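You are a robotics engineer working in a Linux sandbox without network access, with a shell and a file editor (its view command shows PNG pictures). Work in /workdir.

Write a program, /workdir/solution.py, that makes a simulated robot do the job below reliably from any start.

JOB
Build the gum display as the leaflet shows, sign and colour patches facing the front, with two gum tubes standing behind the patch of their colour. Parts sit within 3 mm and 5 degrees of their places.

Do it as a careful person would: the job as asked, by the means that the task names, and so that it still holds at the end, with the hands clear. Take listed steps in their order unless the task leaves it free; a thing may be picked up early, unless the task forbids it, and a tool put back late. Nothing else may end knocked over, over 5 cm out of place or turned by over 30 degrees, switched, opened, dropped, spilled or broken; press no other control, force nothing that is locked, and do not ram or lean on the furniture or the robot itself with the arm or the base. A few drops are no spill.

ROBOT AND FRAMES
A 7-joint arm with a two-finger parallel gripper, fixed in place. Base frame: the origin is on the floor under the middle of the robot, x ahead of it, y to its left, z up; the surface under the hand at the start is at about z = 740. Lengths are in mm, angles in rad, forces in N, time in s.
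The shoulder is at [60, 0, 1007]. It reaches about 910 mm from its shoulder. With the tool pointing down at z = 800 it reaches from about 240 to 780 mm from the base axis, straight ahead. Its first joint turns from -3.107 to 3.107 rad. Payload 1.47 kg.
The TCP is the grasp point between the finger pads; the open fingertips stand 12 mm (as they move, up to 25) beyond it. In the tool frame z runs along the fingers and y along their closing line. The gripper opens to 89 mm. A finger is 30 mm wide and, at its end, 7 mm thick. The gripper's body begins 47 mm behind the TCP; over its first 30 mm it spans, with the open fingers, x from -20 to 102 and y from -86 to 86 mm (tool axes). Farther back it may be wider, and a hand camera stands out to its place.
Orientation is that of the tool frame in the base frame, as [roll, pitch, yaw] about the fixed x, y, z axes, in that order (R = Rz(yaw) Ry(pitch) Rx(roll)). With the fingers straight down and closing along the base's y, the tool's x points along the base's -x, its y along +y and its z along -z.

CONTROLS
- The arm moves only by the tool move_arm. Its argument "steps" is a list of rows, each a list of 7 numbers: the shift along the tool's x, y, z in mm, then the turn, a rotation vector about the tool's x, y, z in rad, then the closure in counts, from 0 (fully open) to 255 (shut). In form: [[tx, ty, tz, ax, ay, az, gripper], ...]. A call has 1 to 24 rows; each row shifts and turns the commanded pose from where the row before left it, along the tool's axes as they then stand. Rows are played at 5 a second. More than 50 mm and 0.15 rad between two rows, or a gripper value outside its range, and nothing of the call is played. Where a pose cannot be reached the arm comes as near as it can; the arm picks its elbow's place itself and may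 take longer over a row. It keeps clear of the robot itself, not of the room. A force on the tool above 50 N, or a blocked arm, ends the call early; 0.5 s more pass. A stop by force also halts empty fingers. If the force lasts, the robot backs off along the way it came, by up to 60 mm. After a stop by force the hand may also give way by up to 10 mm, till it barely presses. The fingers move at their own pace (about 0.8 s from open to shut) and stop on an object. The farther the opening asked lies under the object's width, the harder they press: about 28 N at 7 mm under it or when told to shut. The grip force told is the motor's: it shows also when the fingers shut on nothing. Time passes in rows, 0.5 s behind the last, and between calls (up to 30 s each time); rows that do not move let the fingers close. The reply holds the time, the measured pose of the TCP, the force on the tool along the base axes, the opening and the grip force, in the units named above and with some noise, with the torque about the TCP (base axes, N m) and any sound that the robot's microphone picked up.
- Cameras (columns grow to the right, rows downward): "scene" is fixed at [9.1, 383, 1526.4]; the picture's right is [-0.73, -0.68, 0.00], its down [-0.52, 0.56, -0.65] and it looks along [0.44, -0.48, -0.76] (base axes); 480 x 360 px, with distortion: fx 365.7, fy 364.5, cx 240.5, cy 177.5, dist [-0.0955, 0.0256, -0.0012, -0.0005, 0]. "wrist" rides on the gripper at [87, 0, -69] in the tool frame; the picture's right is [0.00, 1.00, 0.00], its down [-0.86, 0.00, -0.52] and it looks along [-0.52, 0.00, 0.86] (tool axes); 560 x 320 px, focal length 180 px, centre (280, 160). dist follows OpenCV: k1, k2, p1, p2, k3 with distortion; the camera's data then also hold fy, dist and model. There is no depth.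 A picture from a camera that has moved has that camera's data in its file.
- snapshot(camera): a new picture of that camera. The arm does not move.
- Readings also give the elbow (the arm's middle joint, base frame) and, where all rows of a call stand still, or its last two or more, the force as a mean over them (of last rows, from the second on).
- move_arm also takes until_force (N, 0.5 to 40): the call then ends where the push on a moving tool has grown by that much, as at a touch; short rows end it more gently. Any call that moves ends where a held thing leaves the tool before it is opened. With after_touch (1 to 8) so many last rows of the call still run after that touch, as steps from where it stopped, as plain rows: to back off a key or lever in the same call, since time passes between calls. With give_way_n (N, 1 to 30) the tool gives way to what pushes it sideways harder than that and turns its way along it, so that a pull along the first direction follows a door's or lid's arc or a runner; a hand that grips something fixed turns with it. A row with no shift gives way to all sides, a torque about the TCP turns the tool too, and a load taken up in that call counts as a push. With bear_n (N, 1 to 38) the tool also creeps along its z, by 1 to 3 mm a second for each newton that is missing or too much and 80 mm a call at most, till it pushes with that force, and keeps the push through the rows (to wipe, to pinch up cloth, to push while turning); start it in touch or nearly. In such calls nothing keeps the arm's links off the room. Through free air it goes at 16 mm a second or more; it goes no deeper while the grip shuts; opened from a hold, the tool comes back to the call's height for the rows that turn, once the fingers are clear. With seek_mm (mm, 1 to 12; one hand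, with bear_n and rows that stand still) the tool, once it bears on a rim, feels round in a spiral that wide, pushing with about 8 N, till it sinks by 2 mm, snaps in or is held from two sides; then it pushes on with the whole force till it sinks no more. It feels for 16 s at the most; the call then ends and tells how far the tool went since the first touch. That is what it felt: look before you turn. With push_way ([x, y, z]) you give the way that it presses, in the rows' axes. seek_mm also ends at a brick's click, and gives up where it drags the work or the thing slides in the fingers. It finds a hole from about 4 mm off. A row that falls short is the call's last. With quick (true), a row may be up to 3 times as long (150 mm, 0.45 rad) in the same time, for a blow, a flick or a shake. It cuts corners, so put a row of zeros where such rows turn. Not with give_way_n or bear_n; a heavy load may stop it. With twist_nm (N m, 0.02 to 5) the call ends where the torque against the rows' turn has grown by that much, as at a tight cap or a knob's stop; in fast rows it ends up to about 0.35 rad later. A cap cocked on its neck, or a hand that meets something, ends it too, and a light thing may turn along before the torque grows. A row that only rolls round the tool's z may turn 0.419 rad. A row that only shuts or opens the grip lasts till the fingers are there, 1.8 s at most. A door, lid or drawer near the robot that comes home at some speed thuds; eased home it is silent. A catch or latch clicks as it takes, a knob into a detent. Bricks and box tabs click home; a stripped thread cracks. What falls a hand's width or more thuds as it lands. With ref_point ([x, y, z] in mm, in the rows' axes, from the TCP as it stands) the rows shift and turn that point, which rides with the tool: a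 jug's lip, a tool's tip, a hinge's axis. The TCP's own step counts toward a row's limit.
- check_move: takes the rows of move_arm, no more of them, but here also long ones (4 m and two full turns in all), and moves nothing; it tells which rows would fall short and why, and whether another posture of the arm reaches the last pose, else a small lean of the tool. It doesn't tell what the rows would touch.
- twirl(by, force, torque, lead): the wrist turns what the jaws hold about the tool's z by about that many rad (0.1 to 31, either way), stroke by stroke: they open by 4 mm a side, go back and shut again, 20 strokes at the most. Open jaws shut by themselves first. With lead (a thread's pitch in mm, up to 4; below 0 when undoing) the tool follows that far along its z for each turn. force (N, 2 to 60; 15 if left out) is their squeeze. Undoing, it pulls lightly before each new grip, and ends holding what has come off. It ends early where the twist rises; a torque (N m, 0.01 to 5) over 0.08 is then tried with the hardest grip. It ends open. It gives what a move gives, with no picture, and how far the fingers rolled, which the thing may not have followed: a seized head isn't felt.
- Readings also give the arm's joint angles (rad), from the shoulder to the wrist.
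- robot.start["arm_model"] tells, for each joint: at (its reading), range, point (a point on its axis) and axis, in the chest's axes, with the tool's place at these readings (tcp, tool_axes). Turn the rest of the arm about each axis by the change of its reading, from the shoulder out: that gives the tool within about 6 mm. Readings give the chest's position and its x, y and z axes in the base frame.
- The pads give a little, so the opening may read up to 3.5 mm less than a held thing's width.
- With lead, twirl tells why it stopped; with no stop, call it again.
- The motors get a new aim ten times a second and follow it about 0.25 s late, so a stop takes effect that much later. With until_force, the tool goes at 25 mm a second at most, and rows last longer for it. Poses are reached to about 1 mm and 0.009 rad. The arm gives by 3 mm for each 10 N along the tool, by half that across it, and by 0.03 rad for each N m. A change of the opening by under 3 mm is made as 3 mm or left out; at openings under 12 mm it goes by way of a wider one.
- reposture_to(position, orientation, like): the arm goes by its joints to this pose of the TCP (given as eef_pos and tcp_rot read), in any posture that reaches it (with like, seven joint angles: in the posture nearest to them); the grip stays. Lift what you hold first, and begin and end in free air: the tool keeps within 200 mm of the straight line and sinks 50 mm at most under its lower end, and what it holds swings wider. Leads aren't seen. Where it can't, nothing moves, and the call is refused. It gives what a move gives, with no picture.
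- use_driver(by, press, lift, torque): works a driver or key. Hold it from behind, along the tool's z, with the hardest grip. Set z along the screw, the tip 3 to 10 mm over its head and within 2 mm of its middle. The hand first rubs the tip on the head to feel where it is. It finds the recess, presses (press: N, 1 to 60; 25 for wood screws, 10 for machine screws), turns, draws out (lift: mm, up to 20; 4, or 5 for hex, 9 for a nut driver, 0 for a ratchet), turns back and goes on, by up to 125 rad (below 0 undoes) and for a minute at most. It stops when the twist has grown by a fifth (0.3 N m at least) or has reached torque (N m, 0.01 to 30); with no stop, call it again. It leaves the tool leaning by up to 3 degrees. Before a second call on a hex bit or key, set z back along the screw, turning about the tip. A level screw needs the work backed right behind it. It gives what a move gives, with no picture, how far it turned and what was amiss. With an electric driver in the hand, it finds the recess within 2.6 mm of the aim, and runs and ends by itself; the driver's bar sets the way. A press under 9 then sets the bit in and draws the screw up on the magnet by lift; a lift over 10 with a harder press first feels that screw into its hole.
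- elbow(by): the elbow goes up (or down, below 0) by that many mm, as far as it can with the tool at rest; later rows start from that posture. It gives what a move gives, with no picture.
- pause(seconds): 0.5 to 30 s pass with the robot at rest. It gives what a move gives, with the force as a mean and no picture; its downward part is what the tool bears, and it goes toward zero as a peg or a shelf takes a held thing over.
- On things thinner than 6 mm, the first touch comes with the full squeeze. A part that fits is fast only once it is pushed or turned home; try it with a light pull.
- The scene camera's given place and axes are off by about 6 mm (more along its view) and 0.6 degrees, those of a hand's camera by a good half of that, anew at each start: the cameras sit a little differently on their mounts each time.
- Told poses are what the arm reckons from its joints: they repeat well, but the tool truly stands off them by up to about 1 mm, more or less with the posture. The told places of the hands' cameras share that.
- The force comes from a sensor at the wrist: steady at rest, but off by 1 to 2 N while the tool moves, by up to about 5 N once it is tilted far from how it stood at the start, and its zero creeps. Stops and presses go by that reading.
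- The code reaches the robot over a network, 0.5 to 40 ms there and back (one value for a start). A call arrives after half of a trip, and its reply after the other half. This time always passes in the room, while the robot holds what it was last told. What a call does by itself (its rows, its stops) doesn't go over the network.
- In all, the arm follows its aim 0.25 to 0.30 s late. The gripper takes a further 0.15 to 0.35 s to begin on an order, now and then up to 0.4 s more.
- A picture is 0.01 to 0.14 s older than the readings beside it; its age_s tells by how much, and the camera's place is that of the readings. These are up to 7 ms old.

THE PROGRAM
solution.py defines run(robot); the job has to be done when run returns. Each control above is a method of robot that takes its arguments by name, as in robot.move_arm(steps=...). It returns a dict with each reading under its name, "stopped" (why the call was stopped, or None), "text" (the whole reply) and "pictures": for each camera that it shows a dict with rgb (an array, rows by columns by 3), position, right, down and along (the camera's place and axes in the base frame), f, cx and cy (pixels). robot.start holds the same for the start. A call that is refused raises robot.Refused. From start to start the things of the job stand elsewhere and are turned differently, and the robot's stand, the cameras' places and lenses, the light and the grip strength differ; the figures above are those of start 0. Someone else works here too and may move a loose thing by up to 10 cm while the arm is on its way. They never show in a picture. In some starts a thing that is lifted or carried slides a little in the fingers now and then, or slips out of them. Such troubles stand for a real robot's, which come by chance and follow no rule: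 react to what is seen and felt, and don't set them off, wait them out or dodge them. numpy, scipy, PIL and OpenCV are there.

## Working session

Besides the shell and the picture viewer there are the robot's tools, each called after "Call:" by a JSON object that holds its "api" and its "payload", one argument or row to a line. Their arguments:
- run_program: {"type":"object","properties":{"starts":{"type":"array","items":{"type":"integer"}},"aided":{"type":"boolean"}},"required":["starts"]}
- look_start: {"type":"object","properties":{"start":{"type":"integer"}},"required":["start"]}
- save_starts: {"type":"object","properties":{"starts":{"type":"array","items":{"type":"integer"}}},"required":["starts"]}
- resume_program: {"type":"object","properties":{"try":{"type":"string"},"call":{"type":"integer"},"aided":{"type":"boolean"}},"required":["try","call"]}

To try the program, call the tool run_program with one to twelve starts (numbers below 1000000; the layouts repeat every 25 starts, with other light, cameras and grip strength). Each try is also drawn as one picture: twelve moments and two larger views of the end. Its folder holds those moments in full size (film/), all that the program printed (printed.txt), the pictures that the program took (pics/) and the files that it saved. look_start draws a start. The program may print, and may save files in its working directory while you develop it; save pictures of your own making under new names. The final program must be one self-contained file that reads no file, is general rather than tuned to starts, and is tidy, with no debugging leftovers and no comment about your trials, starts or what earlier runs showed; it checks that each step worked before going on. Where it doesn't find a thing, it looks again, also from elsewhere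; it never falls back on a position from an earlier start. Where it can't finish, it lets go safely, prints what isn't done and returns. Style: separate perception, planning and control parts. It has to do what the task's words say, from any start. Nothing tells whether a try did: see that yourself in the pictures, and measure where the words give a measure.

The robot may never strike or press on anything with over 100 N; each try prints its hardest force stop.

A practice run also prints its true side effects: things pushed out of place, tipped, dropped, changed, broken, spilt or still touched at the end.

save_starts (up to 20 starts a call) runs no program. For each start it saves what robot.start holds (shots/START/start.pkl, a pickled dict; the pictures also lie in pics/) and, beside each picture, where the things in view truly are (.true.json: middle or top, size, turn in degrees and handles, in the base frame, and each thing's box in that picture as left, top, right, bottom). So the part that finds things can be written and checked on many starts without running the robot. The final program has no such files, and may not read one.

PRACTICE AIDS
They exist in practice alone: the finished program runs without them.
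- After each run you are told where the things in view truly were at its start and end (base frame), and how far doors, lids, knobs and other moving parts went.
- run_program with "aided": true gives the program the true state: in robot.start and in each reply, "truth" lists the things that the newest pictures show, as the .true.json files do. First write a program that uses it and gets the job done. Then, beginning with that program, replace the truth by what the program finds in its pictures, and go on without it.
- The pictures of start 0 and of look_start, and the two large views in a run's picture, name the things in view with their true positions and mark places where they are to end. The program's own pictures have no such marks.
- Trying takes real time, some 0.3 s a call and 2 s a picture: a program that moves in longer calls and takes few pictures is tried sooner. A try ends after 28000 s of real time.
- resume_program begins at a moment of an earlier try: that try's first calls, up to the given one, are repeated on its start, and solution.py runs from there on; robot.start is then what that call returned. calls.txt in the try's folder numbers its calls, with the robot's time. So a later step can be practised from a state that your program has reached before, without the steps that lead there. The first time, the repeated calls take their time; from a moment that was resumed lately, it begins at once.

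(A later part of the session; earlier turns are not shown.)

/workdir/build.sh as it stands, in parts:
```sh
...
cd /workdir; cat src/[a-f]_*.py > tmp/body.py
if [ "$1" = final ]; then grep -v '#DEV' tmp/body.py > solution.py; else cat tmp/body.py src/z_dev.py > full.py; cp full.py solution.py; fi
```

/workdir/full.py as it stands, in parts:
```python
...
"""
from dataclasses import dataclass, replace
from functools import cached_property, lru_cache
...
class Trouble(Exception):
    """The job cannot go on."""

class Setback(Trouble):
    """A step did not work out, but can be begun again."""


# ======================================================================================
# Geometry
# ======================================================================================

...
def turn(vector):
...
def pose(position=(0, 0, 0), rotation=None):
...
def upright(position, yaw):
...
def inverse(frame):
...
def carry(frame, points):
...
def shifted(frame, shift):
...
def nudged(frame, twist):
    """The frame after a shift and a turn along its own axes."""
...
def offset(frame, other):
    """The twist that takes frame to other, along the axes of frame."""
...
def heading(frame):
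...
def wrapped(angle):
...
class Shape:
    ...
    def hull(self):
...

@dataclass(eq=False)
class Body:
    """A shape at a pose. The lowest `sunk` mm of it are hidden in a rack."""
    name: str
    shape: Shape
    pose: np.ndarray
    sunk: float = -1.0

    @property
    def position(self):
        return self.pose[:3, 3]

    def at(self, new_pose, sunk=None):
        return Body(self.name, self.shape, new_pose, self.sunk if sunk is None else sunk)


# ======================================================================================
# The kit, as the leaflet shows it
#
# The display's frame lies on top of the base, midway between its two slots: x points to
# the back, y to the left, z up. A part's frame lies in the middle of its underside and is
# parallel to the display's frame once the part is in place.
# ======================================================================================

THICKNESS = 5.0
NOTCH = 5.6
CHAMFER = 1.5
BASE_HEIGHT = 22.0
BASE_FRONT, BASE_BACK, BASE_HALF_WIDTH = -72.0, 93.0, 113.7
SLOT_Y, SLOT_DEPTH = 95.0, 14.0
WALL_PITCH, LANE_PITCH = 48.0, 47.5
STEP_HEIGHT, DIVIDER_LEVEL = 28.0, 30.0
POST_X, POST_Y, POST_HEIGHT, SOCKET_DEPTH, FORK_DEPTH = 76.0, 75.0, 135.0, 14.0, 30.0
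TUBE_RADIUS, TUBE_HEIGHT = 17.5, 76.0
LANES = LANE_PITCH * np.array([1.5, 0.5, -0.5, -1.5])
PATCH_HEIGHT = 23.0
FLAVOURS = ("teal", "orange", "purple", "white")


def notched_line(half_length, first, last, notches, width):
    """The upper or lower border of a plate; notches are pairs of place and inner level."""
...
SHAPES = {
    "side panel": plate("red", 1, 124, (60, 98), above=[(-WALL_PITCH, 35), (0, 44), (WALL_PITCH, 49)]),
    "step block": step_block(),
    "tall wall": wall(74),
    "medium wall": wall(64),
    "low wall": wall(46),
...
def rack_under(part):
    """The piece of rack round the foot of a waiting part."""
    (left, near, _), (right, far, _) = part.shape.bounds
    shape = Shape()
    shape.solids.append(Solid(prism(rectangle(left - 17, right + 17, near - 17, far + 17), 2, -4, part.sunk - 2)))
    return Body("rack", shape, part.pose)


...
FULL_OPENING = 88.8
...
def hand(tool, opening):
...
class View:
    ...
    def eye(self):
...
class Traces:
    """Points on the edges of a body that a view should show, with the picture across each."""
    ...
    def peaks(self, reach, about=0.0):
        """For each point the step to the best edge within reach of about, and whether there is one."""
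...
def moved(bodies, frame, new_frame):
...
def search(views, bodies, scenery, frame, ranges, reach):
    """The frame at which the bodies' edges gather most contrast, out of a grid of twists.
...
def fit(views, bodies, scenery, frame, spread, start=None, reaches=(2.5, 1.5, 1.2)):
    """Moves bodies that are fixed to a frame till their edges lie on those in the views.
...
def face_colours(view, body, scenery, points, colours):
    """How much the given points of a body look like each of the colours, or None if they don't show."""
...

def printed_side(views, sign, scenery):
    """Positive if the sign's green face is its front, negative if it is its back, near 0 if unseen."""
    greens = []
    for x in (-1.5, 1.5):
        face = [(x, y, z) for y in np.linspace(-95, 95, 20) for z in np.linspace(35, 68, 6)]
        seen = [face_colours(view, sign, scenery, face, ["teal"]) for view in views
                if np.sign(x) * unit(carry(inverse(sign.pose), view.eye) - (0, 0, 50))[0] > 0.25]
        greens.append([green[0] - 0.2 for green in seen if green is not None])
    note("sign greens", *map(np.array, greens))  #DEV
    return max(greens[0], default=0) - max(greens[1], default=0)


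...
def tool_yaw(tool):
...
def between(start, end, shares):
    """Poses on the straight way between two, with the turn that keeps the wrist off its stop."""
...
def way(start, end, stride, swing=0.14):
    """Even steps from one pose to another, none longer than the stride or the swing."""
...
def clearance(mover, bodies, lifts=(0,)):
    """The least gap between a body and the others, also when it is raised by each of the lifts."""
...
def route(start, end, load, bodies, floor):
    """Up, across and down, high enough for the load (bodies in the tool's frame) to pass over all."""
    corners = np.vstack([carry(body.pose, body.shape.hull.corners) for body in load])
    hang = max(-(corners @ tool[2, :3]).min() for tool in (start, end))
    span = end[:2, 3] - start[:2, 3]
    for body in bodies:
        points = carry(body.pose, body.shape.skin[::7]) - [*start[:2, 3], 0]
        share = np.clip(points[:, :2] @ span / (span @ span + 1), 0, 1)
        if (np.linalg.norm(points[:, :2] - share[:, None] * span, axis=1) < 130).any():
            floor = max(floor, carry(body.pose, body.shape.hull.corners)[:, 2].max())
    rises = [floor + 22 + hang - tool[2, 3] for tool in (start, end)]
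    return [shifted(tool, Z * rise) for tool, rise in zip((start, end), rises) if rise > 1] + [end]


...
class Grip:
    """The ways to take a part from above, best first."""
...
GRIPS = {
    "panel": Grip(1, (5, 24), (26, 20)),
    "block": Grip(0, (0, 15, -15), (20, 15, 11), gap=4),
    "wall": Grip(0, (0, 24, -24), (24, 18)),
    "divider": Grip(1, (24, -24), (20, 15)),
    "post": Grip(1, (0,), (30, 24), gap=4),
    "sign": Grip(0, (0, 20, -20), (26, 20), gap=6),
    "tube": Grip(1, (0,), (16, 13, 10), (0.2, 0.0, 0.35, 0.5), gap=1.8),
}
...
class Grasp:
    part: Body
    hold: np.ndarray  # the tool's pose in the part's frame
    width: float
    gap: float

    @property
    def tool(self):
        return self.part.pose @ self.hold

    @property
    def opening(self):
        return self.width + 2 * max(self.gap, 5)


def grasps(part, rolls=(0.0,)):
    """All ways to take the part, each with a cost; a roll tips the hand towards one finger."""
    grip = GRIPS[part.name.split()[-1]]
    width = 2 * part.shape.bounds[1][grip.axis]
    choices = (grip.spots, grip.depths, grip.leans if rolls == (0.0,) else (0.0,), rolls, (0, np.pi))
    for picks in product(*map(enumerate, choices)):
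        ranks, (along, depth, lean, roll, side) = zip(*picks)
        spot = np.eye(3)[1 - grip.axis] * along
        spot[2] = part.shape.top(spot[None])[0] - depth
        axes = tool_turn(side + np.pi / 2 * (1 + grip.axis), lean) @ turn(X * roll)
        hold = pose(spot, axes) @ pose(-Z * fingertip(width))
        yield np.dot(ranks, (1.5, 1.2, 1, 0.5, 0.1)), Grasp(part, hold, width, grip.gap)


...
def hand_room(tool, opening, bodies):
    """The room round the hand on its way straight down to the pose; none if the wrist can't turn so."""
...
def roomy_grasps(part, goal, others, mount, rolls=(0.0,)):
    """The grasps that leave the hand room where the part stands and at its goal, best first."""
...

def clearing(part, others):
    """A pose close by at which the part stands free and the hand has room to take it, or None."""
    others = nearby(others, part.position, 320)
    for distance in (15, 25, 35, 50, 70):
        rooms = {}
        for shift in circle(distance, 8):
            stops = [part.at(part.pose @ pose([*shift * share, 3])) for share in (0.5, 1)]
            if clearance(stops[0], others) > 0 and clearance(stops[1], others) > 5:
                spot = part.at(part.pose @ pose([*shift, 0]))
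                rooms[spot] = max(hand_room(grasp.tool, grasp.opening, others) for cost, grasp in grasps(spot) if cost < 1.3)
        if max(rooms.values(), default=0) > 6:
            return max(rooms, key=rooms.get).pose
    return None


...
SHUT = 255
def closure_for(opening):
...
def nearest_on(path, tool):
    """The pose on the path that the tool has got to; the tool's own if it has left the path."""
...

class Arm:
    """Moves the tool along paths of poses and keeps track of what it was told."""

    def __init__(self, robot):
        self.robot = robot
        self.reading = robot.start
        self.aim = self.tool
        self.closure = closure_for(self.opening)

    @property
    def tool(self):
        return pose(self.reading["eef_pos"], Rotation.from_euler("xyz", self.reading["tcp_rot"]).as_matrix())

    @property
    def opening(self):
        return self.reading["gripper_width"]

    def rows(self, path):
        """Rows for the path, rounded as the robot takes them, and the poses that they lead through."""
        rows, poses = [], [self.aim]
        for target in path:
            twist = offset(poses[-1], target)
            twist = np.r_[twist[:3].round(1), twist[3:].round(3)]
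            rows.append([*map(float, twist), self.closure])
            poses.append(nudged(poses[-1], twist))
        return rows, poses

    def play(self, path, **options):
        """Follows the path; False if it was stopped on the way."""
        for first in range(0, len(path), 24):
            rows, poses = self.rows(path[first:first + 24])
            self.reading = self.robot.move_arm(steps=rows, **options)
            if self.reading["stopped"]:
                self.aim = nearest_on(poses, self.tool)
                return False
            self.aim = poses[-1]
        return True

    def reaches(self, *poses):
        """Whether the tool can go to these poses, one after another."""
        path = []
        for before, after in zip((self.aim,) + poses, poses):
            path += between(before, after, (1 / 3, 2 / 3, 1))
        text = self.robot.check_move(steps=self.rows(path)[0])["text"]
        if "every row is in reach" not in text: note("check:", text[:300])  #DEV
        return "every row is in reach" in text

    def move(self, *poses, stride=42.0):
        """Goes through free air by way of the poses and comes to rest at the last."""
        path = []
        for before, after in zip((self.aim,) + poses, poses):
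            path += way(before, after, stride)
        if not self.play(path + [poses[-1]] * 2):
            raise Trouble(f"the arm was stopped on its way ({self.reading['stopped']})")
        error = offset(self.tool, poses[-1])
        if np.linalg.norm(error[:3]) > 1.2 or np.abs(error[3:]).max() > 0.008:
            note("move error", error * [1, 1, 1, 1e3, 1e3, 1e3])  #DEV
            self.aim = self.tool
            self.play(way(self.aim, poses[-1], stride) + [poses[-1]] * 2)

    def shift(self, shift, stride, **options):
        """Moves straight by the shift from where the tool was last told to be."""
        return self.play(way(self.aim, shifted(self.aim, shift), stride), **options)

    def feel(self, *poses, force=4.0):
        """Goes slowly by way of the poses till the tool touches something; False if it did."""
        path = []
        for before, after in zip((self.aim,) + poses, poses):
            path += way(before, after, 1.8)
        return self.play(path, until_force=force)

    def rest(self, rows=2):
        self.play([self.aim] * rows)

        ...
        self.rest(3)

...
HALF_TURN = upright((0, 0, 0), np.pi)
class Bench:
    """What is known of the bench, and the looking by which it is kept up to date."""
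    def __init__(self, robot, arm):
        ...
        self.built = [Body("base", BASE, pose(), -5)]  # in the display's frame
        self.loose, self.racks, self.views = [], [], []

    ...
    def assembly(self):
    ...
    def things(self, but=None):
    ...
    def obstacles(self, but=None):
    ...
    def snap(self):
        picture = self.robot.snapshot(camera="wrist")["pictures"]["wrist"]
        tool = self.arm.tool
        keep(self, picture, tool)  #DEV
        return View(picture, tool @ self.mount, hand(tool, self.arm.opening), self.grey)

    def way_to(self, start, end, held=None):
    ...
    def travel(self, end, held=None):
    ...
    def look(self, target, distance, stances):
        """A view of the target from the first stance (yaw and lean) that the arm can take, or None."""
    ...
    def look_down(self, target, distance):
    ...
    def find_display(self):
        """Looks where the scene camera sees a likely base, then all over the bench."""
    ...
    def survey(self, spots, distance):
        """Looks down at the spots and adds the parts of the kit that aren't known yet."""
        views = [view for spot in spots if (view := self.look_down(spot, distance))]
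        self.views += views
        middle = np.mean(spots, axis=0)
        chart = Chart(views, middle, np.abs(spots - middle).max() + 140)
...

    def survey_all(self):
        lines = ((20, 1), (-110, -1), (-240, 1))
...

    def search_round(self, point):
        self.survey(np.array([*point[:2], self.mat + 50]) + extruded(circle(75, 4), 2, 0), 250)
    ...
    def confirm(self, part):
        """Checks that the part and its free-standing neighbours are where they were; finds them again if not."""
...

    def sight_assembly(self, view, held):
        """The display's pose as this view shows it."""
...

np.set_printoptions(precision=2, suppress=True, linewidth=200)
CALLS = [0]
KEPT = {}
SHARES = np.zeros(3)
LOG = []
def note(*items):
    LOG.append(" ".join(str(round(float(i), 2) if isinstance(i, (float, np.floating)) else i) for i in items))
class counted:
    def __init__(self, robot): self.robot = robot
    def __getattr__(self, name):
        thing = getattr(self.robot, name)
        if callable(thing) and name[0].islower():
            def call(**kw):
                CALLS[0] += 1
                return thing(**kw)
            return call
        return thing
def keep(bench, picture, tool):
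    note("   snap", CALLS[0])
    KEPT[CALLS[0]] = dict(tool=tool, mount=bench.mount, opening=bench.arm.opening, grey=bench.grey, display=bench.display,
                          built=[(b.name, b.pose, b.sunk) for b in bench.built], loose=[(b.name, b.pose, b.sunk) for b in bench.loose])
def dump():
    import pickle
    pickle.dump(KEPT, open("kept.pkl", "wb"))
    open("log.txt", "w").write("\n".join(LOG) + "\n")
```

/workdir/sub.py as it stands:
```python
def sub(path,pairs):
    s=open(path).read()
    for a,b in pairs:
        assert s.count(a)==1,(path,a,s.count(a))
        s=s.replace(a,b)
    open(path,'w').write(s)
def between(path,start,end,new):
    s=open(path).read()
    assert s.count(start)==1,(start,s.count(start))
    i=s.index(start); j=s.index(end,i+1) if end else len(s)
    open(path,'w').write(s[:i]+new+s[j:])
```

```bash
cd /workdir && cp -r src tmp/src_v1 && python - <<'E'
from sub import *
sub('src/a_model.py',[('''class Setback(Trouble):
    """A step did not work out, but can be begun again."""
''','''class Setback(Trouble):
    """A step did not work out, but can be begun again."""


class Dropped(Setback):
    """The fingers have lost what they held."""
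'''),
('from dataclasses import dataclass, replace','from copy import copy\nfrom dataclasses import dataclass, replace'),
('''TUBE_RADIUS, TUBE_HEIGHT = 17.5, 76.0
''','''TUBE_RADIUS, TUBE_HEIGHT = 17.5, 76.0
RACK_DEPTH = 10.0
'''),
('''2, -4, part.sunk - 2)))''','''2, -4, RACK_DEPTH)))'''),
])
between('src/c_find.py','def printed_side(',None,'''def shows_print(view, sign, scenery):
    """Whether the sign's front is its green face."""
    face = [(-1.5, y, z) for y in np.linspace(-95, 95, 20) for z in np.linspace(35, 68, 6)]
    green = face_colours(view, sign, scenery, face, ["teal"])
    note("sign green", green)  #DEV
    return green is not None and green[0] > 0.2


def has_slid(before, after, held):
    """Whether the crosswise edges of a held body have left the places they had in an earlier view."""
    body, after = held.at(before.hand.pose @ held.pose), copy(after)
    after.place, after.hand = before.place, before.hand
    old, new = (Traces(view, body, [], 4, spacing=1) for view in (before, after))
    if not len(old):
        return False
    steps, found = old.peaks(2.5)
    weights = old.trust * np.where(old.profile, 1, 0.25) * found * (np.abs(old.normals[:, 1]) > 0.7)
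    note("   slide", weights @ ~new.peaks(1.3, steps)[1] / (weights.sum() + 0.3), weights.sum())  #DEV
    return weights @ ~new.peaks(1.3, steps)[1] > 0.5 * (weights.sum() + 0.3)
''')
sub('src/d_plan.py',[('rises = [floor + 22 + hang','rises = [floor + 35 + hang'),
('''def clearing(part, others):''','''def resting_place(grasp, others):
    """Where the part can stand on level ground while it is gripped anew: on the mat, or beside its slot."""
    part = grasp.part
    if part.sunk < 2:
        return part.pose
    across = np.eye(3)[GRIPS[part.name.split()[-1]].axis] * (grasp.width + 5)
    places = [part.pose @ pose(side * across + RACK_DEPTH * Z) for side in (-1, 1)]
    return max(places, key=lambda place: hand_room(place @ grasp.hold, grasp.opening, others))


def clearing(part, others):'''),
('''    "panel": Grip(1, (5, 24), (26, 20)),
    "block": Grip(0, (0, 15, -15), (20, 15, 11), gap=4),
    "wall": Grip(0, (0, 24, -24), (24, 18)),
    "divider": Grip(1, (24, -24), (20, 15)),
    "post": Grip(1, (0,), (30, 24), gap=4),
    "sign": Grip(0, (0, 20, -20), (26, 20), gap=6),
''','''    "panel": Grip(1, (5, 24), (32, 26, 20)),
    "block": Grip(0, (0, 15, -15), (22, 16, 11), gap=4),
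    "wall": Grip(0, (0, 24, -24), (30, 24, 18)),
    "divider": Grip(1, (24, -24), (26, 20, 15)),
    "post": Grip(1, (0,), (40, 30), gap=4),
    "sign": Grip(0, (0, 20, -20), (34, 26, 20), gap=6),
''')])
between('src/e_arm.py','class Arm:',None,'''class Arm:
    """Moves the tool along paths of poses and keeps track of what it was told."""

    def __init__(self, robot):
        self.robot = robot
        self.reading = robot.start
        self.aim = self.tool
        self.closure = closure_for(self.opening)
        self.grip_width = 0.0  # of what the fingers hold

    @property
    def tool(self):
        return pose(self.reading["eef_pos"], Rotation.from_euler("xyz", self.reading["tcp_rot"]).as_matrix())

    @property
    def opening(self):
        return self.reading["gripper_width"]

    def rows(self, path):
        """Rows for the path, rounded as the robot takes them, and the poses that they lead through."""
        rows, poses = [], [self.aim]
        for target in path:
            twist = offset(poses[-1], target)
            twist = np.r_[twist[:3].round(1), twist[3:].round(3)]
            rows.append([*map(float, twist), self.closure])
            poses.append(nudged(poses[-1], twist))
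        return rows, poses

    def play(self, path, **options):
        """Follows the path; False if it was stopped on the way."""
        for first in range(0, len(path), 24):
            rows, poses = self.rows(path[first:first + 24])
            self.reading = self.robot.move_arm(steps=rows, **options)
            stopped = self.reading["stopped"]
            log_reading(self)  #DEV
            self.aim = nearest_on(poses, self.tool) if stopped else poses[-1]
            if self.opening < 0.5 * self.grip_width:
                self.grip_width = 0.0
                raise Dropped("it slipped out of the fingers")
            if stopped:
                return False
        return True

    def reaches(self, *poses):
        """Whether the tool can go to these poses, one after another."""
        path = []
        for before, after in zip((self.aim,) + poses, poses):
            path += between(before, after, (1 / 3, 2 / 3, 1))
        text = self.robot.check_move(steps=self.rows(path)[0])["text"]
        if "every row is in reach" not in text: note("check:", text[:300])  #DEV
        return "every row is in reach" in text

    def path(self, poses, stride):
        return [stop for before, after in zip((self.aim,) + poses, poses) for stop in way(before, after, stride)]

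    def move(self, *poses, stride=42.0):
        """Goes through free air by way of the poses and comes to rest at the last."""
        if not self.play(self.path(poses, stride) + [poses[-1]] * 2):
            self.rest(4)
            raise Setback("the arm was stopped on its way")
        error = offset(self.tool, poses[-1])
        if np.linalg.norm(error[:3]) > 1.3 or np.abs(error[3:]).max() > 0.009:
            note("move error", error * [1, 1, 1, 1e3, 1e3, 1e3])  #DEV
            self.aim = self.tool
            self.play(self.path(poses[-1:], stride) + [poses[-1]] * 2)

    def feel(self, *poses, stride=2.0, force=4.0):
        """Goes slowly by way of the poses till the tool touches something; False if it did."""
        return self.play(self.path(poses, stride), until_force=force)

    def shift(self, shift, stride=2.0, force=4.0):
        """Feels its way straight along the shift."""
        return self.feel(shifted(self.aim, shift), stride=stride, force=force)

    def seek(self):
        """Pushes down on what the tool rests on and feels round for a way in."""
        self.play([self.aim] * 2, bear_n=8, seek_mm=4, push_way=[*map(float, -self.aim[2, :3])])
        self.aim = self.tool

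    def rest(self, rows=2):
        self.play([self.aim] * rows)

    def open_to(self, opening):
        self.closure, self.grip_width = closure_for(opening), 0.0
        self.rest(3)

    def grip(self, width):
        """Shuts the fingers; False if they did not stop on something of that width."""
        self.closure = SHUT
        self.rest(3)
        note("   closed", self.opening, self.reading["finger_force"], self.reading["force"])  #DEV
        if abs(self.opening - width) > 0.15 * width + 1:
            return False
        self.grip_width = width
        return True

    def line_up(self, goal, points):
        """Brings points that ride with the tool as near to their level place as the motors' steps allow."""
        best, least = None, np.inf
        for _ in range(4):
            tool = self.tool
            misses = (carry(goal, points) - carry(tool, points))[:, :2]
            worst = np.linalg.norm(misses, axis=1).max()
            if worst < least:
                best, least = self.aim, worst
            if least < 0.5:
                return
            spin = turn(Z * 0.7 * wrapped(tool_yaw(goal) - tool_yaw(tool)))
            self.play([pose(self.aim[:3, 3] + [*0.7 * misses.mean(axis=0), 0], spin @ self.aim[:3, :3])] * 3)
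        note("   line up", least)  #DEV
        self.play([best] * 3)
''')

# ---- bench
sub('src/f_job.py',[("self.loose, self.racks, self.views = [], [], []","self.loose, self.racks = [], []"),("        self.views += views\n",""),
("        keep(self, picture, tool)  #DEV\n",""),
('''        picture = self.robot.snapshot(camera="wrist")["pictures"]["wrist"]
''','''        picture = self.robot.snapshot(camera="wrist")["pictures"]["wrist"]
        keep(self)  #DEV
''')])
between('src/f_job.py','    def survey_all(self):','    def search_round','''    def survey_bench(self, stagger=0.0):
        """Surveys the bench in lines across the display; a stagger puts them between the first ones."""
        columns = np.arange(-270 - 90 * stagger, 361 + 90 * stagger - 90, 180)
        lines = [[(x + 65 * stagger, y, 30) for y in columns[::(-1) ** row]] for row, x in enumerate((20, -110, -240))]
        self.survey(carry(self.display, np.vstack(lines)), 265 - 35 * stagger)

    def find(self, name, point):
        """The loose part of that name nearest to the point; looks again if none is known."""
        for stagger in (1, 0, None):
            parts = [body for body in self.loose if body.name == name]
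            if parts:
                return min(parts, key=lambda body: np.linalg.norm(body.position - point))
            if stagger is not None:
                self.survey_bench(stagger)
        raise Trouble(f"no {name} was found")

    def read_front(self, part, height, read):
        """Looks at the part's faces in turn till one can be read, and takes that one as its front."""
        for distance in (210, 210, 260, 260):
            stances = [(heading(part.pose) + spin, lean) for lean in (0, -0.25) for spin in (0.5, -0.5, 0.9, -0.9, 0)]
            view = self.look(carry(part.pose, height * Z), distance, stances)
            if view and (reading := read(view, part, self.things(part))):
                return reading
            part.pose = part.pose @ HALF_TURN
        raise Trouble(f"the front of the {part.name} could not be made out")

''')
between('src/f_job.py','    def sight_assembly(',None,'''    def sight_goal(self, view, step, scenery):
        """The pose of the step's goal as this view shows the display."""
        result = fit([view], self.assembly(), self.loose + scenery, self.display, np.repeat([2, 0.005], 3),
                     reaches=(3, 2, 1.2))
        seen, known = (carry(frame, step.place + step.entry * Z) for frame in (result.pose, self.display))
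        seen += (seen - view.eye) * (known - seen)[2] / (seen - view.eye)[2]
        note("   display", (seen - known) @ self.display[:3, :3], wrapped(heading(result.pose) - heading(self.display)) * 1e3, result.support, result.count)  #DEV
        return upright(seen - step.entry * Z, heading(result.pose))

    def sight_held(self, view, held, slack=1.0):
        """A part that was gripped on level ground as this view shows it, in the tool's frame."""
        tool = view.hand.pose
        body = held.at(tool @ held.pose)
        frame = upright(body.position, tool_yaw(tool))
        length = np.abs(body.shape.hull.corners @ (frame[:3, 0] @ body.pose[:3, :3])).max()
        start = search([view], [body], self.things(), frame, {0: np.linspace(-slack, slack, 21)}, 2 * slack + 2)
        result = fit([view], [body], self.things(), frame, (slack, 1, 0.1, 0.004, 0.06 / length, 0.006),
                     start if slack > 2 else None, reaches=(4, 2.5, 1.5, 1.2)[slack > 2:])
        note("   held", offset(frame, result.pose) * [1, 1, 1, 1e3, 1e3, 1e3], result.support, result.count)  #DEV
        return moved([body], frame, inverse(tool) @ result.pose)[0]

    def sight_placed(self, view, step):
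        """How a part that was let go at its goal stands there."""
        goal = self.sight_goal(view, step, [Body(step.name, step.shape, self.display @ step.goal)])
        scenery = moved(self.assembly(), self.display @ step.goal, goal) + self.loose
        spread = (*np.maximum(step.play, 0.5), 0.5, 0.005, 0.005, 0.005 * bool(step.shape.period) + 1e-4)
        body = step.body.at(goal)
        result = fit([view], [body], scenery, goal, spread, reaches=(4, 2.5, 1.5))
        note("   placed", offset(goal, result.pose) * [1, 1, 1, 1e3, 1e3, 1e3], result.support, result.count, SHARES)  #DEV
        return result.support > 0.5, offset(goal, result.pose)[:2] * (np.array(step.play) > 0)


@dataclass
class Load:
    """A part in the fingers."""
    grasp: Grasp  # with the part where it was taken from
    body: Body    # in the tool's frame
    view: View    # taken when it was gripped


class Job:
    """Takes the leaflet's steps in their order."""

    def __init__(self, robot):
        self.arm = Arm(robot)
        self.bench = Bench(robot, self.arm)
        self.colours = None
        self.load = None

    def run(self):
        self.bench.find_display()
        self.bench.survey_bench()
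        for step in building_steps():
            self.take_step(step)
        for step in stocking_steps(self.colours):
            self.take_step(step)

    def take_step(self, step):
        note("=====", step.name, np.array(step.place), "call", CALLS[0])  #DEV
        bench = self.bench
        for _ in range(8):
            try:
                if not self.load:
                    part = bench.find(step.name, carry(bench.display, step.place))
                    if step.name == "low wall":
                        self.colours = bench.read_front(part, PATCH_HEIGHT, read_patches)
                    if step.name == "header sign":
                        bench.read_front(part, 45, shows_print)
                    self.pick(part, step)
                grasp = self.load.grasp
                gap = self.insert(step)
                self.check(step, grasp, gap)
                bench.built.append(step.body)
                return
            except Dropped as setback:
                print(f"{step.name}: {setback}")
                self.recover()
            except Setback as setback:
                print(f"{step.name}: {setback}; trying again")
        raise Trouble(f"the {step.name} could not be put in place")

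    def recover(self):
        origin, self.load = self.load.grasp.part.position, None
        note("DROPPED at", self.arm.tool[:3, 3], "from", origin)  #DEV
        spot = self.arm.tool[:3, 3]
        self.arm.open_to(FULL_OPENING)
        self.arm.shift(30 * Z, 10)
        self.bench.snap()
        self.bench.search_round(spot)

    def plan(self, part, goal, entry, rolls=(0.0,)):
        """The best grasp with which the arm reaches the part and its goal, or None."""
        bench = self.bench
        for grasp in roomy_grasps(part, goal, bench.obstacles(part), bench.mount, rolls)[:25]:
            seat, held = goal @ grasp.hold, part.at(inverse(grasp.hold))
            carrying = bench.way_to(grasp.tool, shifted(seat, Z * (entry + 30)), held)
            if self.arm.reaches(shifted(grasp.tool, 50 * Z), grasp.tool, *carrying, seat):
                note("grasp", grasp.hold[:3, 3], np.degrees([tool_yaw(grasp.hold), np.arccos(-grasp.hold[2, 2])]), grasp.rooms)  #DEV
                return grasp
        return None

    def let_go(self, opening):
        """Opens the fingers and takes the hand up."""
        self.arm.open_to(opening)
        self.load = None
        self.arm.shift(20 * Z, 4, force=10)
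        self.arm.move(shifted(self.aim_up(), 35 * Z))

    def aim_up(self):
        return self.arm.aim

    def give_up_grasp(self, part, grasp, reason):
        self.let_go(grasp.opening)
        self.bench.loose.remove(part)
        self.bench.search_round(part.position)
        raise Setback(reason)

    def close_on(self, part, grasp):
        """Takes a last look at the part, goes down to it and grips it; gives the grasp as it was made."""
        arm, bench = self.arm, self.bench
        arm.closure = closure_for(grasp.opening)
        bench.travel(shifted(grasp.tool, 55 * Z))
        part.pose = grasp.part.pose
        if not bench.confirm(part):
            raise Setback("things have been moved")
        grasp = replace(grasp, part=part)
        arm.feel(shifted(grasp.tool, 44 * Z), grasp.tool, stride=4, force=6)
        arm.rest()
        note("   at grasp", offset(grasp.tool, arm.tool) * [1, 1, 1, 1e3, 1e3, 1e3])  #DEV
        if arm.tool[2, 3] > grasp.tool[2, 3] + 4:
            self.give_up_grasp(part, grasp, "the fingers met something on their way down")
        if not arm.grip(grasp.width):
            self.give_up_grasp(part, grasp, "the fingers did not close on it")
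        return grasp

    def drag_clear(self, part):
        """Takes a part by a slanted grip and sets it down where the hand has room for a proper one."""
        arm, bench = self.arm, self.bench
        spot = clearing(part, bench.obstacles(part))
        grasp = spot is not None and self.plan(part, spot, 0, rolls=(0.2, -0.2, 0.3, -0.3, 0.4, -0.4))
        if not grasp:
            raise Trouble(f"the hand has no room to take the {part.name}")
        grasp = self.close_on(part, grasp)
        self.load = Load(grasp, part.at(inverse(grasp.hold)), None)
        bench.loose.remove(part)
        lifted = shifted(arm.aim, 3 * Z)
        arm.feel(lifted, shifted(lifted, spot[:3, 3] - part.position), stride=4, force=10)
        arm.shift(-5 * Z, 1)
        self.let_go(grasp.opening)
        bench.search_round(spot[:3, 3])

    def pick(self, part, step):
        arm, bench = self.arm, self.bench
        grasp = self.plan(part, bench.display @ step.goal @ pose(Y * step.sidestep), step.entry)
        if not grasp:
            self.drag_clear(part)
            raise Setback("it had to be drawn clear first")
        grasp = self.close_on(part, grasp)
        bench.loose.remove(part)
        self.note_load(grasp, part.pose, part.sunk + 2)
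        if not arm.shift(Z * (part.sunk + 10), 4, force=15):
            bench.loose.append(part)
            arm.feel(grasp.tool)
            self.give_up_grasp(part, grasp, "it did not come free")

    def note_load(self, grasp, ground, sunk, slack=1.0):
        """Sees how the fingers hold a part that stands at about the given pose."""
        slip = offset(ground @ grasp.hold, self.arm.tool) * (1, 0, 1, 0, 1, 0)
        note("   A")  #DEV
        view = self.bench.snap()
        held = grasp.part.at(inverse(nudged(grasp.hold, slip)), sunk)
        self.load = Load(grasp, self.bench.sight_held(view, held, slack), view)

    def bring(self, goal, height):
        """Carries the load to a height over its goal; False if it touched something on its way down."""
        tool = shifted(goal @ inverse(self.load.body.pose), height * Z)
        self.bench.travel(shifted(tool, 22 * Z), self.load.body)
        clear = self.arm.feel(tool, stride=4)
        self.arm.rest()
        return clear

    def regrip(self):
        """Stands the load on level ground, where it settles between loosened fingers, and grips it anew."""
        arm, bench, grasp = self.arm, self.bench, self.load.grasp
        ground = resting_place(grasp, bench.things())
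        note("REGRIP")  #DEV
        self.load.body = grasp.part.at(inverse(grasp.hold))
        if self.bring(ground, 14) and arm.shift(-18 * Z):
            raise Trouble(f"the {grasp.part.name} found no ground to stand on")
        note("   touched", arm.tool[2, 3] - (ground @ grasp.hold)[2, 3])  #DEV
        if grasp.part.name == "sign post":
            self.note_load(grasp, ground, -1, 3)
        for _ in range(3 * (grasp.part.name != "sign post")):
            arm.open_to(grasp.width + 5)
            arm.feel(ground @ grasp.hold)
            if not arm.grip(grasp.width):
                raise Dropped("it left the fingers as it was gripped anew")
            self.note_load(grasp, ground, -1, 10)
            ground = arm.tool @ self.load.body.pose
            if np.linalg.norm(offset(ground @ grasp.hold, arm.tool)[:3]) < 2:
                break
        arm.shift(10 * Z, 4, force=15)

    def insert(self, step):
        """Puts the load in its place and lets go; gives how far short of the place the hand stopped."""
        arm, bench = self.arm, self.bench
        for attempt in range(5):
            clear = self.bring(bench.display @ step.goal, step.entry + 8)
            load, view, hover = self.load, bench.snap(), arm.aim
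            steady = clear and not has_slid(load.view, view, load.body)
            if steady or attempt > 1 or min(step.play) > 0:
                held = bench.sight_held(view, load.body.at(load.body.pose, -1)) if steady else load.body
                seat = bench.sight_goal(view, step, moved([held], pose(), arm.tool)) @ inverse(held.pose)
                gap = self.lower(held, seat, step)
                if gap < step.shortfall:
                    self.let_go(load.grasp.width + 2 * load.grasp.gap)
                    return gap
                arm.shift(Z * (hover[2, 3] - arm.aim[2, 3]), 3, force=15)
            self.regrip()
        raise Trouble(f"the {step.name} does not go in")

    def lower(self, held, seat, step):
        """Lowers the load to its seat, seeking the way in where it is stopped; gives the height left."""
        arm = self.arm
        above = shifted(seat, Z * (step.entry + 4))
        if arm.feel(above):
            arm.rest()
            arm.line_up(above, carry(held.pose, 0.9 * np.array(held.shape.bounds) * (1, 1, 0)))
            bottom = shifted(arm.aim, Z * (seat[2, 3] - arm.tool[2, 3]))
            aside = self.bench.display[:3, 1] * step.sidestep
            stops = [28 * Z, 20 * Z + aside, 2 * Z + aside, Z] if step.sidestep else []
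            arm.feel(*(shifted(bottom, stop) for stop in stops + [-5 * Z]))
        before, gap = np.inf, arm.tool[2, 3] - seat[2, 3]
        note("   gap", gap, arm.reading["force"], offset(seat, arm.tool) * [1, 1, 1, 1e3, 1e3, 1e3])  #DEV
        while 2.5 < gap < before - 1.5 and not min(step.play):
            arm.seek()
            before, gap = gap, arm.tool[2, 3] - seat[2, 3]
            note("   SEEK gap", gap, arm.reading["force"], offset(seat, arm.tool) * [1, 1, 1, 1e3, 1e3, 1e3])  #DEV
        if before == np.inf:
            arm.shift(-3 * Z, 0.7, force=8)
        return arm.tool[2, 3] - seat[2, 3]

    def check(self, step, grasp, gap):
        """Makes sure that a part that was let go sits in its place, by sight and, in doubt, by touch."""
        bench = self.bench
        for _ in range(3):
            view = bench.snap() if step.name != "header sign" else bench.look_down(carry(bench.display, step.place + (-50, 0, 60) * np.ones(3)), 210)
            seen, miss = bench.sight_placed(view, step)
            if (gap > 2.5 or not seen) and not self.press_home(step, grasp):
                raise Trouble(f"the {step.name} does not sit in its place")
            if not seen or np.linalg.norm(miss) < 2 or not self.set_right(step, grasp, miss):
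                return

    def press_home(self, step, grasp):
        """Presses on the part's top with shut fingers; False if the top isn't where it belongs."""
        arm, bench = self.arm, self.bench
        body = step.body.at(bench.display @ step.goal)
        above = shifted(body.pose @ grasp.hold, Z * (grasp.depth + 20))
        arm.closure = SHUT
        bench.travel(above)
        touched = not arm.shift(-28 * Z, force=8)
        room = clearance(hand(arm.tool, 0), [body])
        note("   PRESS", touched, room)  #DEV
        arm.move(shifted(above, 20 * Z))
        return touched and abs(room) < 2.5

    def set_right(self, step, grasp, miss):
        """Moves a part that stands beside its place by that miss; False if the hand has no room for it."""
        arm, bench = self.arm, self.bench
        seat = bench.display @ step.goal @ grasp.hold
        tool, opening = shifted(seat, bench.display[:3, :2] @ miss), grasp.width + 2 * grasp.gap
        note("   SET RIGHT", miss, hand_room(tool, opening, bench.things()))  #DEV
        if hand_room(tool, opening, bench.things()) < 0.5:
            return False
        arm.closure = closure_for(opening)
        bench.travel(shifted(tool, Z * (grasp.depth + 10)))
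        if arm.feel(tool) and arm.grip(grasp.width):
            arm.feel(shifted(tool, 2 * Z), shifted(seat, 2 * Z), shifted(seat, -3 * Z), stride=1)
        self.let_go(opening)
        return True

    def stand_down(self):
        """Puts back what the fingers still hold and takes the hand clear."""
        if self.load:
            grasp = self.load.grasp
            self.bring(grasp.part.pose, RACK_DEPTH + 8)
            self.lower(self.load.body, grasp.part.pose @ inverse(self.load.body.pose), Step(grasp.part.name, (0, 0, 0), RACK_DEPTH))
            self.let_go(grasp.opening)
        self.arm.shift(100 * Z, 20, force=10)


def run(robot):
    robot = counted(robot)  #DEV
    job = Job(robot)
    try:
        job.run()
    except Trouble as trouble:
        print("Not finished:", trouble)
    finally:  #DEV
        dump()  #DEV
    job.stand_down()
    dump()  #DEV
''')
sub('src/f_job.py',[('''        self.arm.move(shifted(self.aim_up(), 35 * Z))

    def aim_up(self):
        return self.arm.aim
''','''        self.arm.move(shifted(self.arm.aim, 35 * Z))
''')])
between('src/d_plan.py','@dataclass\nclass Step:','@dataclass\nclass Grip:','''@dataclass
class Step:
    """A part and its place in the display."""
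    name: str
    place: tuple
    entry: float           # over the place, where the part first meets its neighbours
    play: tuple = (0, 0)   # how far along x and y it may come to stand from the place
    sidestep: float = 0.0  # to the left, just over the place, to let a finger past a neighbour

    @property
    def shape(self):
        return SHAPES[self.name]

    @property
    def goal(self):
        return pose(self.place)

    @property
    def body(self):
        return Body(self.name, self.shape, self.goal, max(-self.place[2], 0) + 1)

    @property
    def shortfall(self):
        """Within this height over its place there is nothing that the part could be caught on."""
        return 20.0 if min(self.play) else 6.0


def building_steps():
    sides = (-1, 1)
    return [*(Step("side panel", (0, side * SLOT_Y, -SLOT_DEPTH), SLOT_DEPTH) for side in sides),
            Step("step block", (WALL_PITCH / 2, 0, 0), 26),
            Step("tall wall", (WALL_PITCH, 0, 0), 81),
            Step("medium wall", (0, 0, 0), 66),
            Step("low wall", (-WALL_PITCH, 0, 0), 52),
            *(Step("lane divider", (0, lane * LANE_PITCH, DIVIDER_LEVEL), 74 - DIVIDER_LEVEL) for lane in (1, 0, -1)),
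            *(Step("sign post", (POST_X, side * POST_Y, -SOCKET_DEPTH), SOCKET_DEPTH) for side in sides),
            Step("header sign", (POST_X, 0, POST_HEIGHT - SOCKET_DEPTH - FORK_DEPTH), FORK_DEPTH, (0, 8))]


def stocking_steps(colours):
    """The back row, then the front row; colours are those of the patches from left to right."""
    return [Step(f"{colour} gum tube", (x, y, z), 80 - z, (3, 3), -2.5 * (y < LANES[0]))
            for x, z in ((WALL_PITCH / 2, STEP_HEIGHT), (-WALL_PITCH / 2, 0)) for colour, y in zip(colours, LANES)]


''')
sub('src/d_plan.py',[('''    width: float
    gap: float

''','''    width: float
    depth: float
    gap: float

'''),("Grasp(part, hold, width, grip.gap)","Grasp(part, hold, width, depth, grip.gap)")])
open('src/z_dev.py','w').write('''

np.set_printoptions(precision=2, suppress=True, linewidth=200)
CALLS = [0]
KEPT = {}
SHARES = np.zeros(3)
LOG = []
TRUTH = [None]
def note(*items):
    LOG.append(" ".join(str(round(float(i), 2) if isinstance(i, (float, np.floating)) else i) for i in items))
class counted:
    def __init__(self, robot): self.robot = robot
    def __getattr__(self, name):
        thing = getattr(self.robot, name)
        if callable(thing) and name[0].islower():
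            def call(**kw):
                CALLS[0] += 1
                reply = thing(**kw)
                if name == "snapshot": TRUTH[0] = reply.get("truth")
                return reply
            return call
        return thing
def log_reading(arm):
    r = arm.reading
    if any(w in r["text"].lower() for w in ("heard", "thud", "sound", "click")): note("SOUND", CALLS[0], r["text"][-300:].replace("\\n", " | "))
    if r["stopped"]:
        why = r["stopped"].replace("the force on the tool changed by as much as was asked", "touch").split("; the commanded")[0]
        note("   stopped:", CALLS[0], why[:160], arm.tool[:3, 3], r["force"], arm.opening)
def keep(bench):
    note("   snap", CALLS[0])
    KEPT[CALLS[0]] = dict(tool=bench.arm.tool, mount=bench.mount, opening=bench.arm.opening, grey=bench.grey, display=bench.display, truth=TRUTH[0],
                          built=[(b.name, b.pose, b.sunk) for b in bench.built], loose=[(b.name, b.pose, b.sunk) for b in bench.loose])
def dump():
    import pickle
    pickle.dump(KEPT, open("kept.pkl", "wb"))
    open("log.txt", "w").write("\\n".join(LOG) + "\\n")
''')
E
./build.sh && python -c "import full" && python -m pyflakes full.py 2>&1 | head
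```

```text
python3.13: No module named pyflakes
```

Call:
{"api": "run_program", "payload": {
  "starts": [3,19]
}}

```text
start 3: the program ran to its end; ended at 923 s after 562 calls; force stops 0; side effects: none; picture: runs/022_start3/film.png
truly, at the start (base frame, mm): side panel middle [482.0, -285.0, 802.0], turned -90.0 degrees; side panel middle [482.0, -399.0, 802.0], turned -90.0 degrees; step block middle [462.0, 134.0, 763.0], turned -90.0 degrees; low wall middle [280.0, 107.0, 776.0], turned -90.0 degrees; medium wall middle [356.0, 107.0, 785.0], turned -90.0 degrees; tall wall middle [318.0, 107.0, 790.0], turned -90.0 degrees; lane divider middle [482.0, -247.0, 777.0], turned -90.0 degrees; lane divider middle [482.0, -323.0, 777.0], turned -90.0 degrees; lane divider middle [482.0, -361.0, 777.0], turned -90.0 degrees; sign post middle [540.0, 175.0, 820.0], turned -90.0 degrees; sign post middle [540.0, 95.0, 820.0], turned -90.0 degrees; header sign middle [394.0, 107.0, 789.0], turned -90.0 degrees; teal gum tube middle [377.0, -246.0, 787.0], turned -55.0 degrees; teal gum tube middle [290.0, -316.0, 787.0], turned -106.0 degrees; orange gum tube middle [358.0, -384.0, 787.0], turned -21.0 degrees; orange gum tube middle [290.0, -180.0, 787.0], turned -140.0 degrees
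truly, at the end (base frame, mm): side panel middle [495.0, -190.0, 806.0], turned -90.0 degrees; side panel middle [495.0, 0.0, 806.0], turned -90.0 degrees; step block middle [519.0, -95.0, 785.0], turned -90.0 degrees; low wall middle [447.0, -95.0, 794.0], turned -90.0 degrees; medium wall middle [495.0, -95.0, 803.0], turned -90.0 degrees; tall wall middle [543.0, -95.0, 808.0], turned -90.0 degrees; lane divider middle [495.0, -48.0, 825.0], turned -90.0 degrees; lane divider middle [495.0, -95.0, 825.0], turned -90.0 degrees; lane divider middle [495.0, -143.0, 825.0], turned -90.0 degrees; sign post middle [571.0, -20.0, 824.0], turned -90.0 degrees; sign post middle [571.0, -170.0, 824.0], turned -90.0 degrees; header sign middle [571.0, -95.0, 898.0], turned -90.0 degrees; teal gum tube middle [519.0, -22.0, 837.0], turned -22.0 degrees; teal gum tube middle [471.0, -24.0, 809.0], turned -59.0 degrees; orange gum tube middle [471.0, -71.0, 809.0], turned 25.0 degrees; orange gum tube middle [519.0, -70.0, 837.0], turned -108.0 degrees

start 19: the program ran to its end; ended at 198 s after 118 calls; force stops 0; side effects: none; picture: runs/022_start19/film.png
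truly, at the start (base frame, mm): side panel middle [719.0, 175.0, 802.0], turned -45.0 degrees; side panel middle [800.0, 94.0, 802.0], turned -45.0 degrees; step block middle [409.0, 457.0, 763.0], turned -45.0 degrees; low wall middle [299.0, 309.0, 776.0], turned -45.0 degrees; medium wall middle [353.0, 363.0, 785.0], turned -45.0 degrees; tall wall middle [326.0, 336.0, 790.0], turned -45.0 degrees; lane divider middle [692.0, 202.0, 777.0], turned -45.0 degrees; lane divider middle [746.0, 148.0, 777.0], turned -45.0 degrees; lane divider middle [773.0, 121.0, 777.0], turned -45.0 degrees; sign post middle [435.0, 541.0, 820.0], turned -45.0 degrees; sign post middle [491.0, 484.0, 820.0], turned -45.0 degrees; header sign middle [380.0, 390.0, 789.0], turned -45.0 degrees; teal gum tube middle [605.0, 113.0, 787.0], turned -10.0 degrees; teal gum tube middle [605.0, 17.0, 787.0], turned -61.0 degrees; orange gum tube middle [708.0, 36.0, 787.0], turned 34.0 degrees; orange gum tube middle [509.0, 113.0, 787.0], turned -95.0 degrees
truly, at the end (base frame, mm): side panel middle [658.0, 247.0, 806.0], turned -45.0 degrees; side panel middle [525.0, 383.0, 806.0], turned -45.0 degrees; step block middle [409.0, 457.0, 763.0], turned -45.0 degrees; low wall middle [299.0, 309.0, 776.0], turned -45.0 degrees; medium wall middle [353.0, 363.0, 785.0], turned -45.0 degrees; tall wall middle [326.0, 336.0, 790.0], turned -45.0 degrees; lane divider middle [692.0, 202.0, 777.0], turned -45.0 degrees; lane divider middle [746.0, 148.0, 777.0], turned -45.0 degrees; lane divider middle [773.0, 121.0, 777.0], turned -45.0 degrees; sign post middle [435.0, 541.0, 820.0], turned -45.0 degrees; sign post middle [491.0, 484.0, 820.0], turned -45.0 degrees; header sign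 middle [380.0, 390.0, 789.0], turned -45.0 degrees; teal gum tube middle [605.0, 113.0, 787.0], turned -10.0 degrees; teal gum tube middle [605.0, 17.0, 787.0], turned -61.0 degrees; orange gum tube middle [708.0, 36.0, 787.0], turned 34.0 degrees; orange gum tube middle [509.0, 113.0, 787.0], turned -95.0 degrees
Not finished: the side panel does not sit in its place
```

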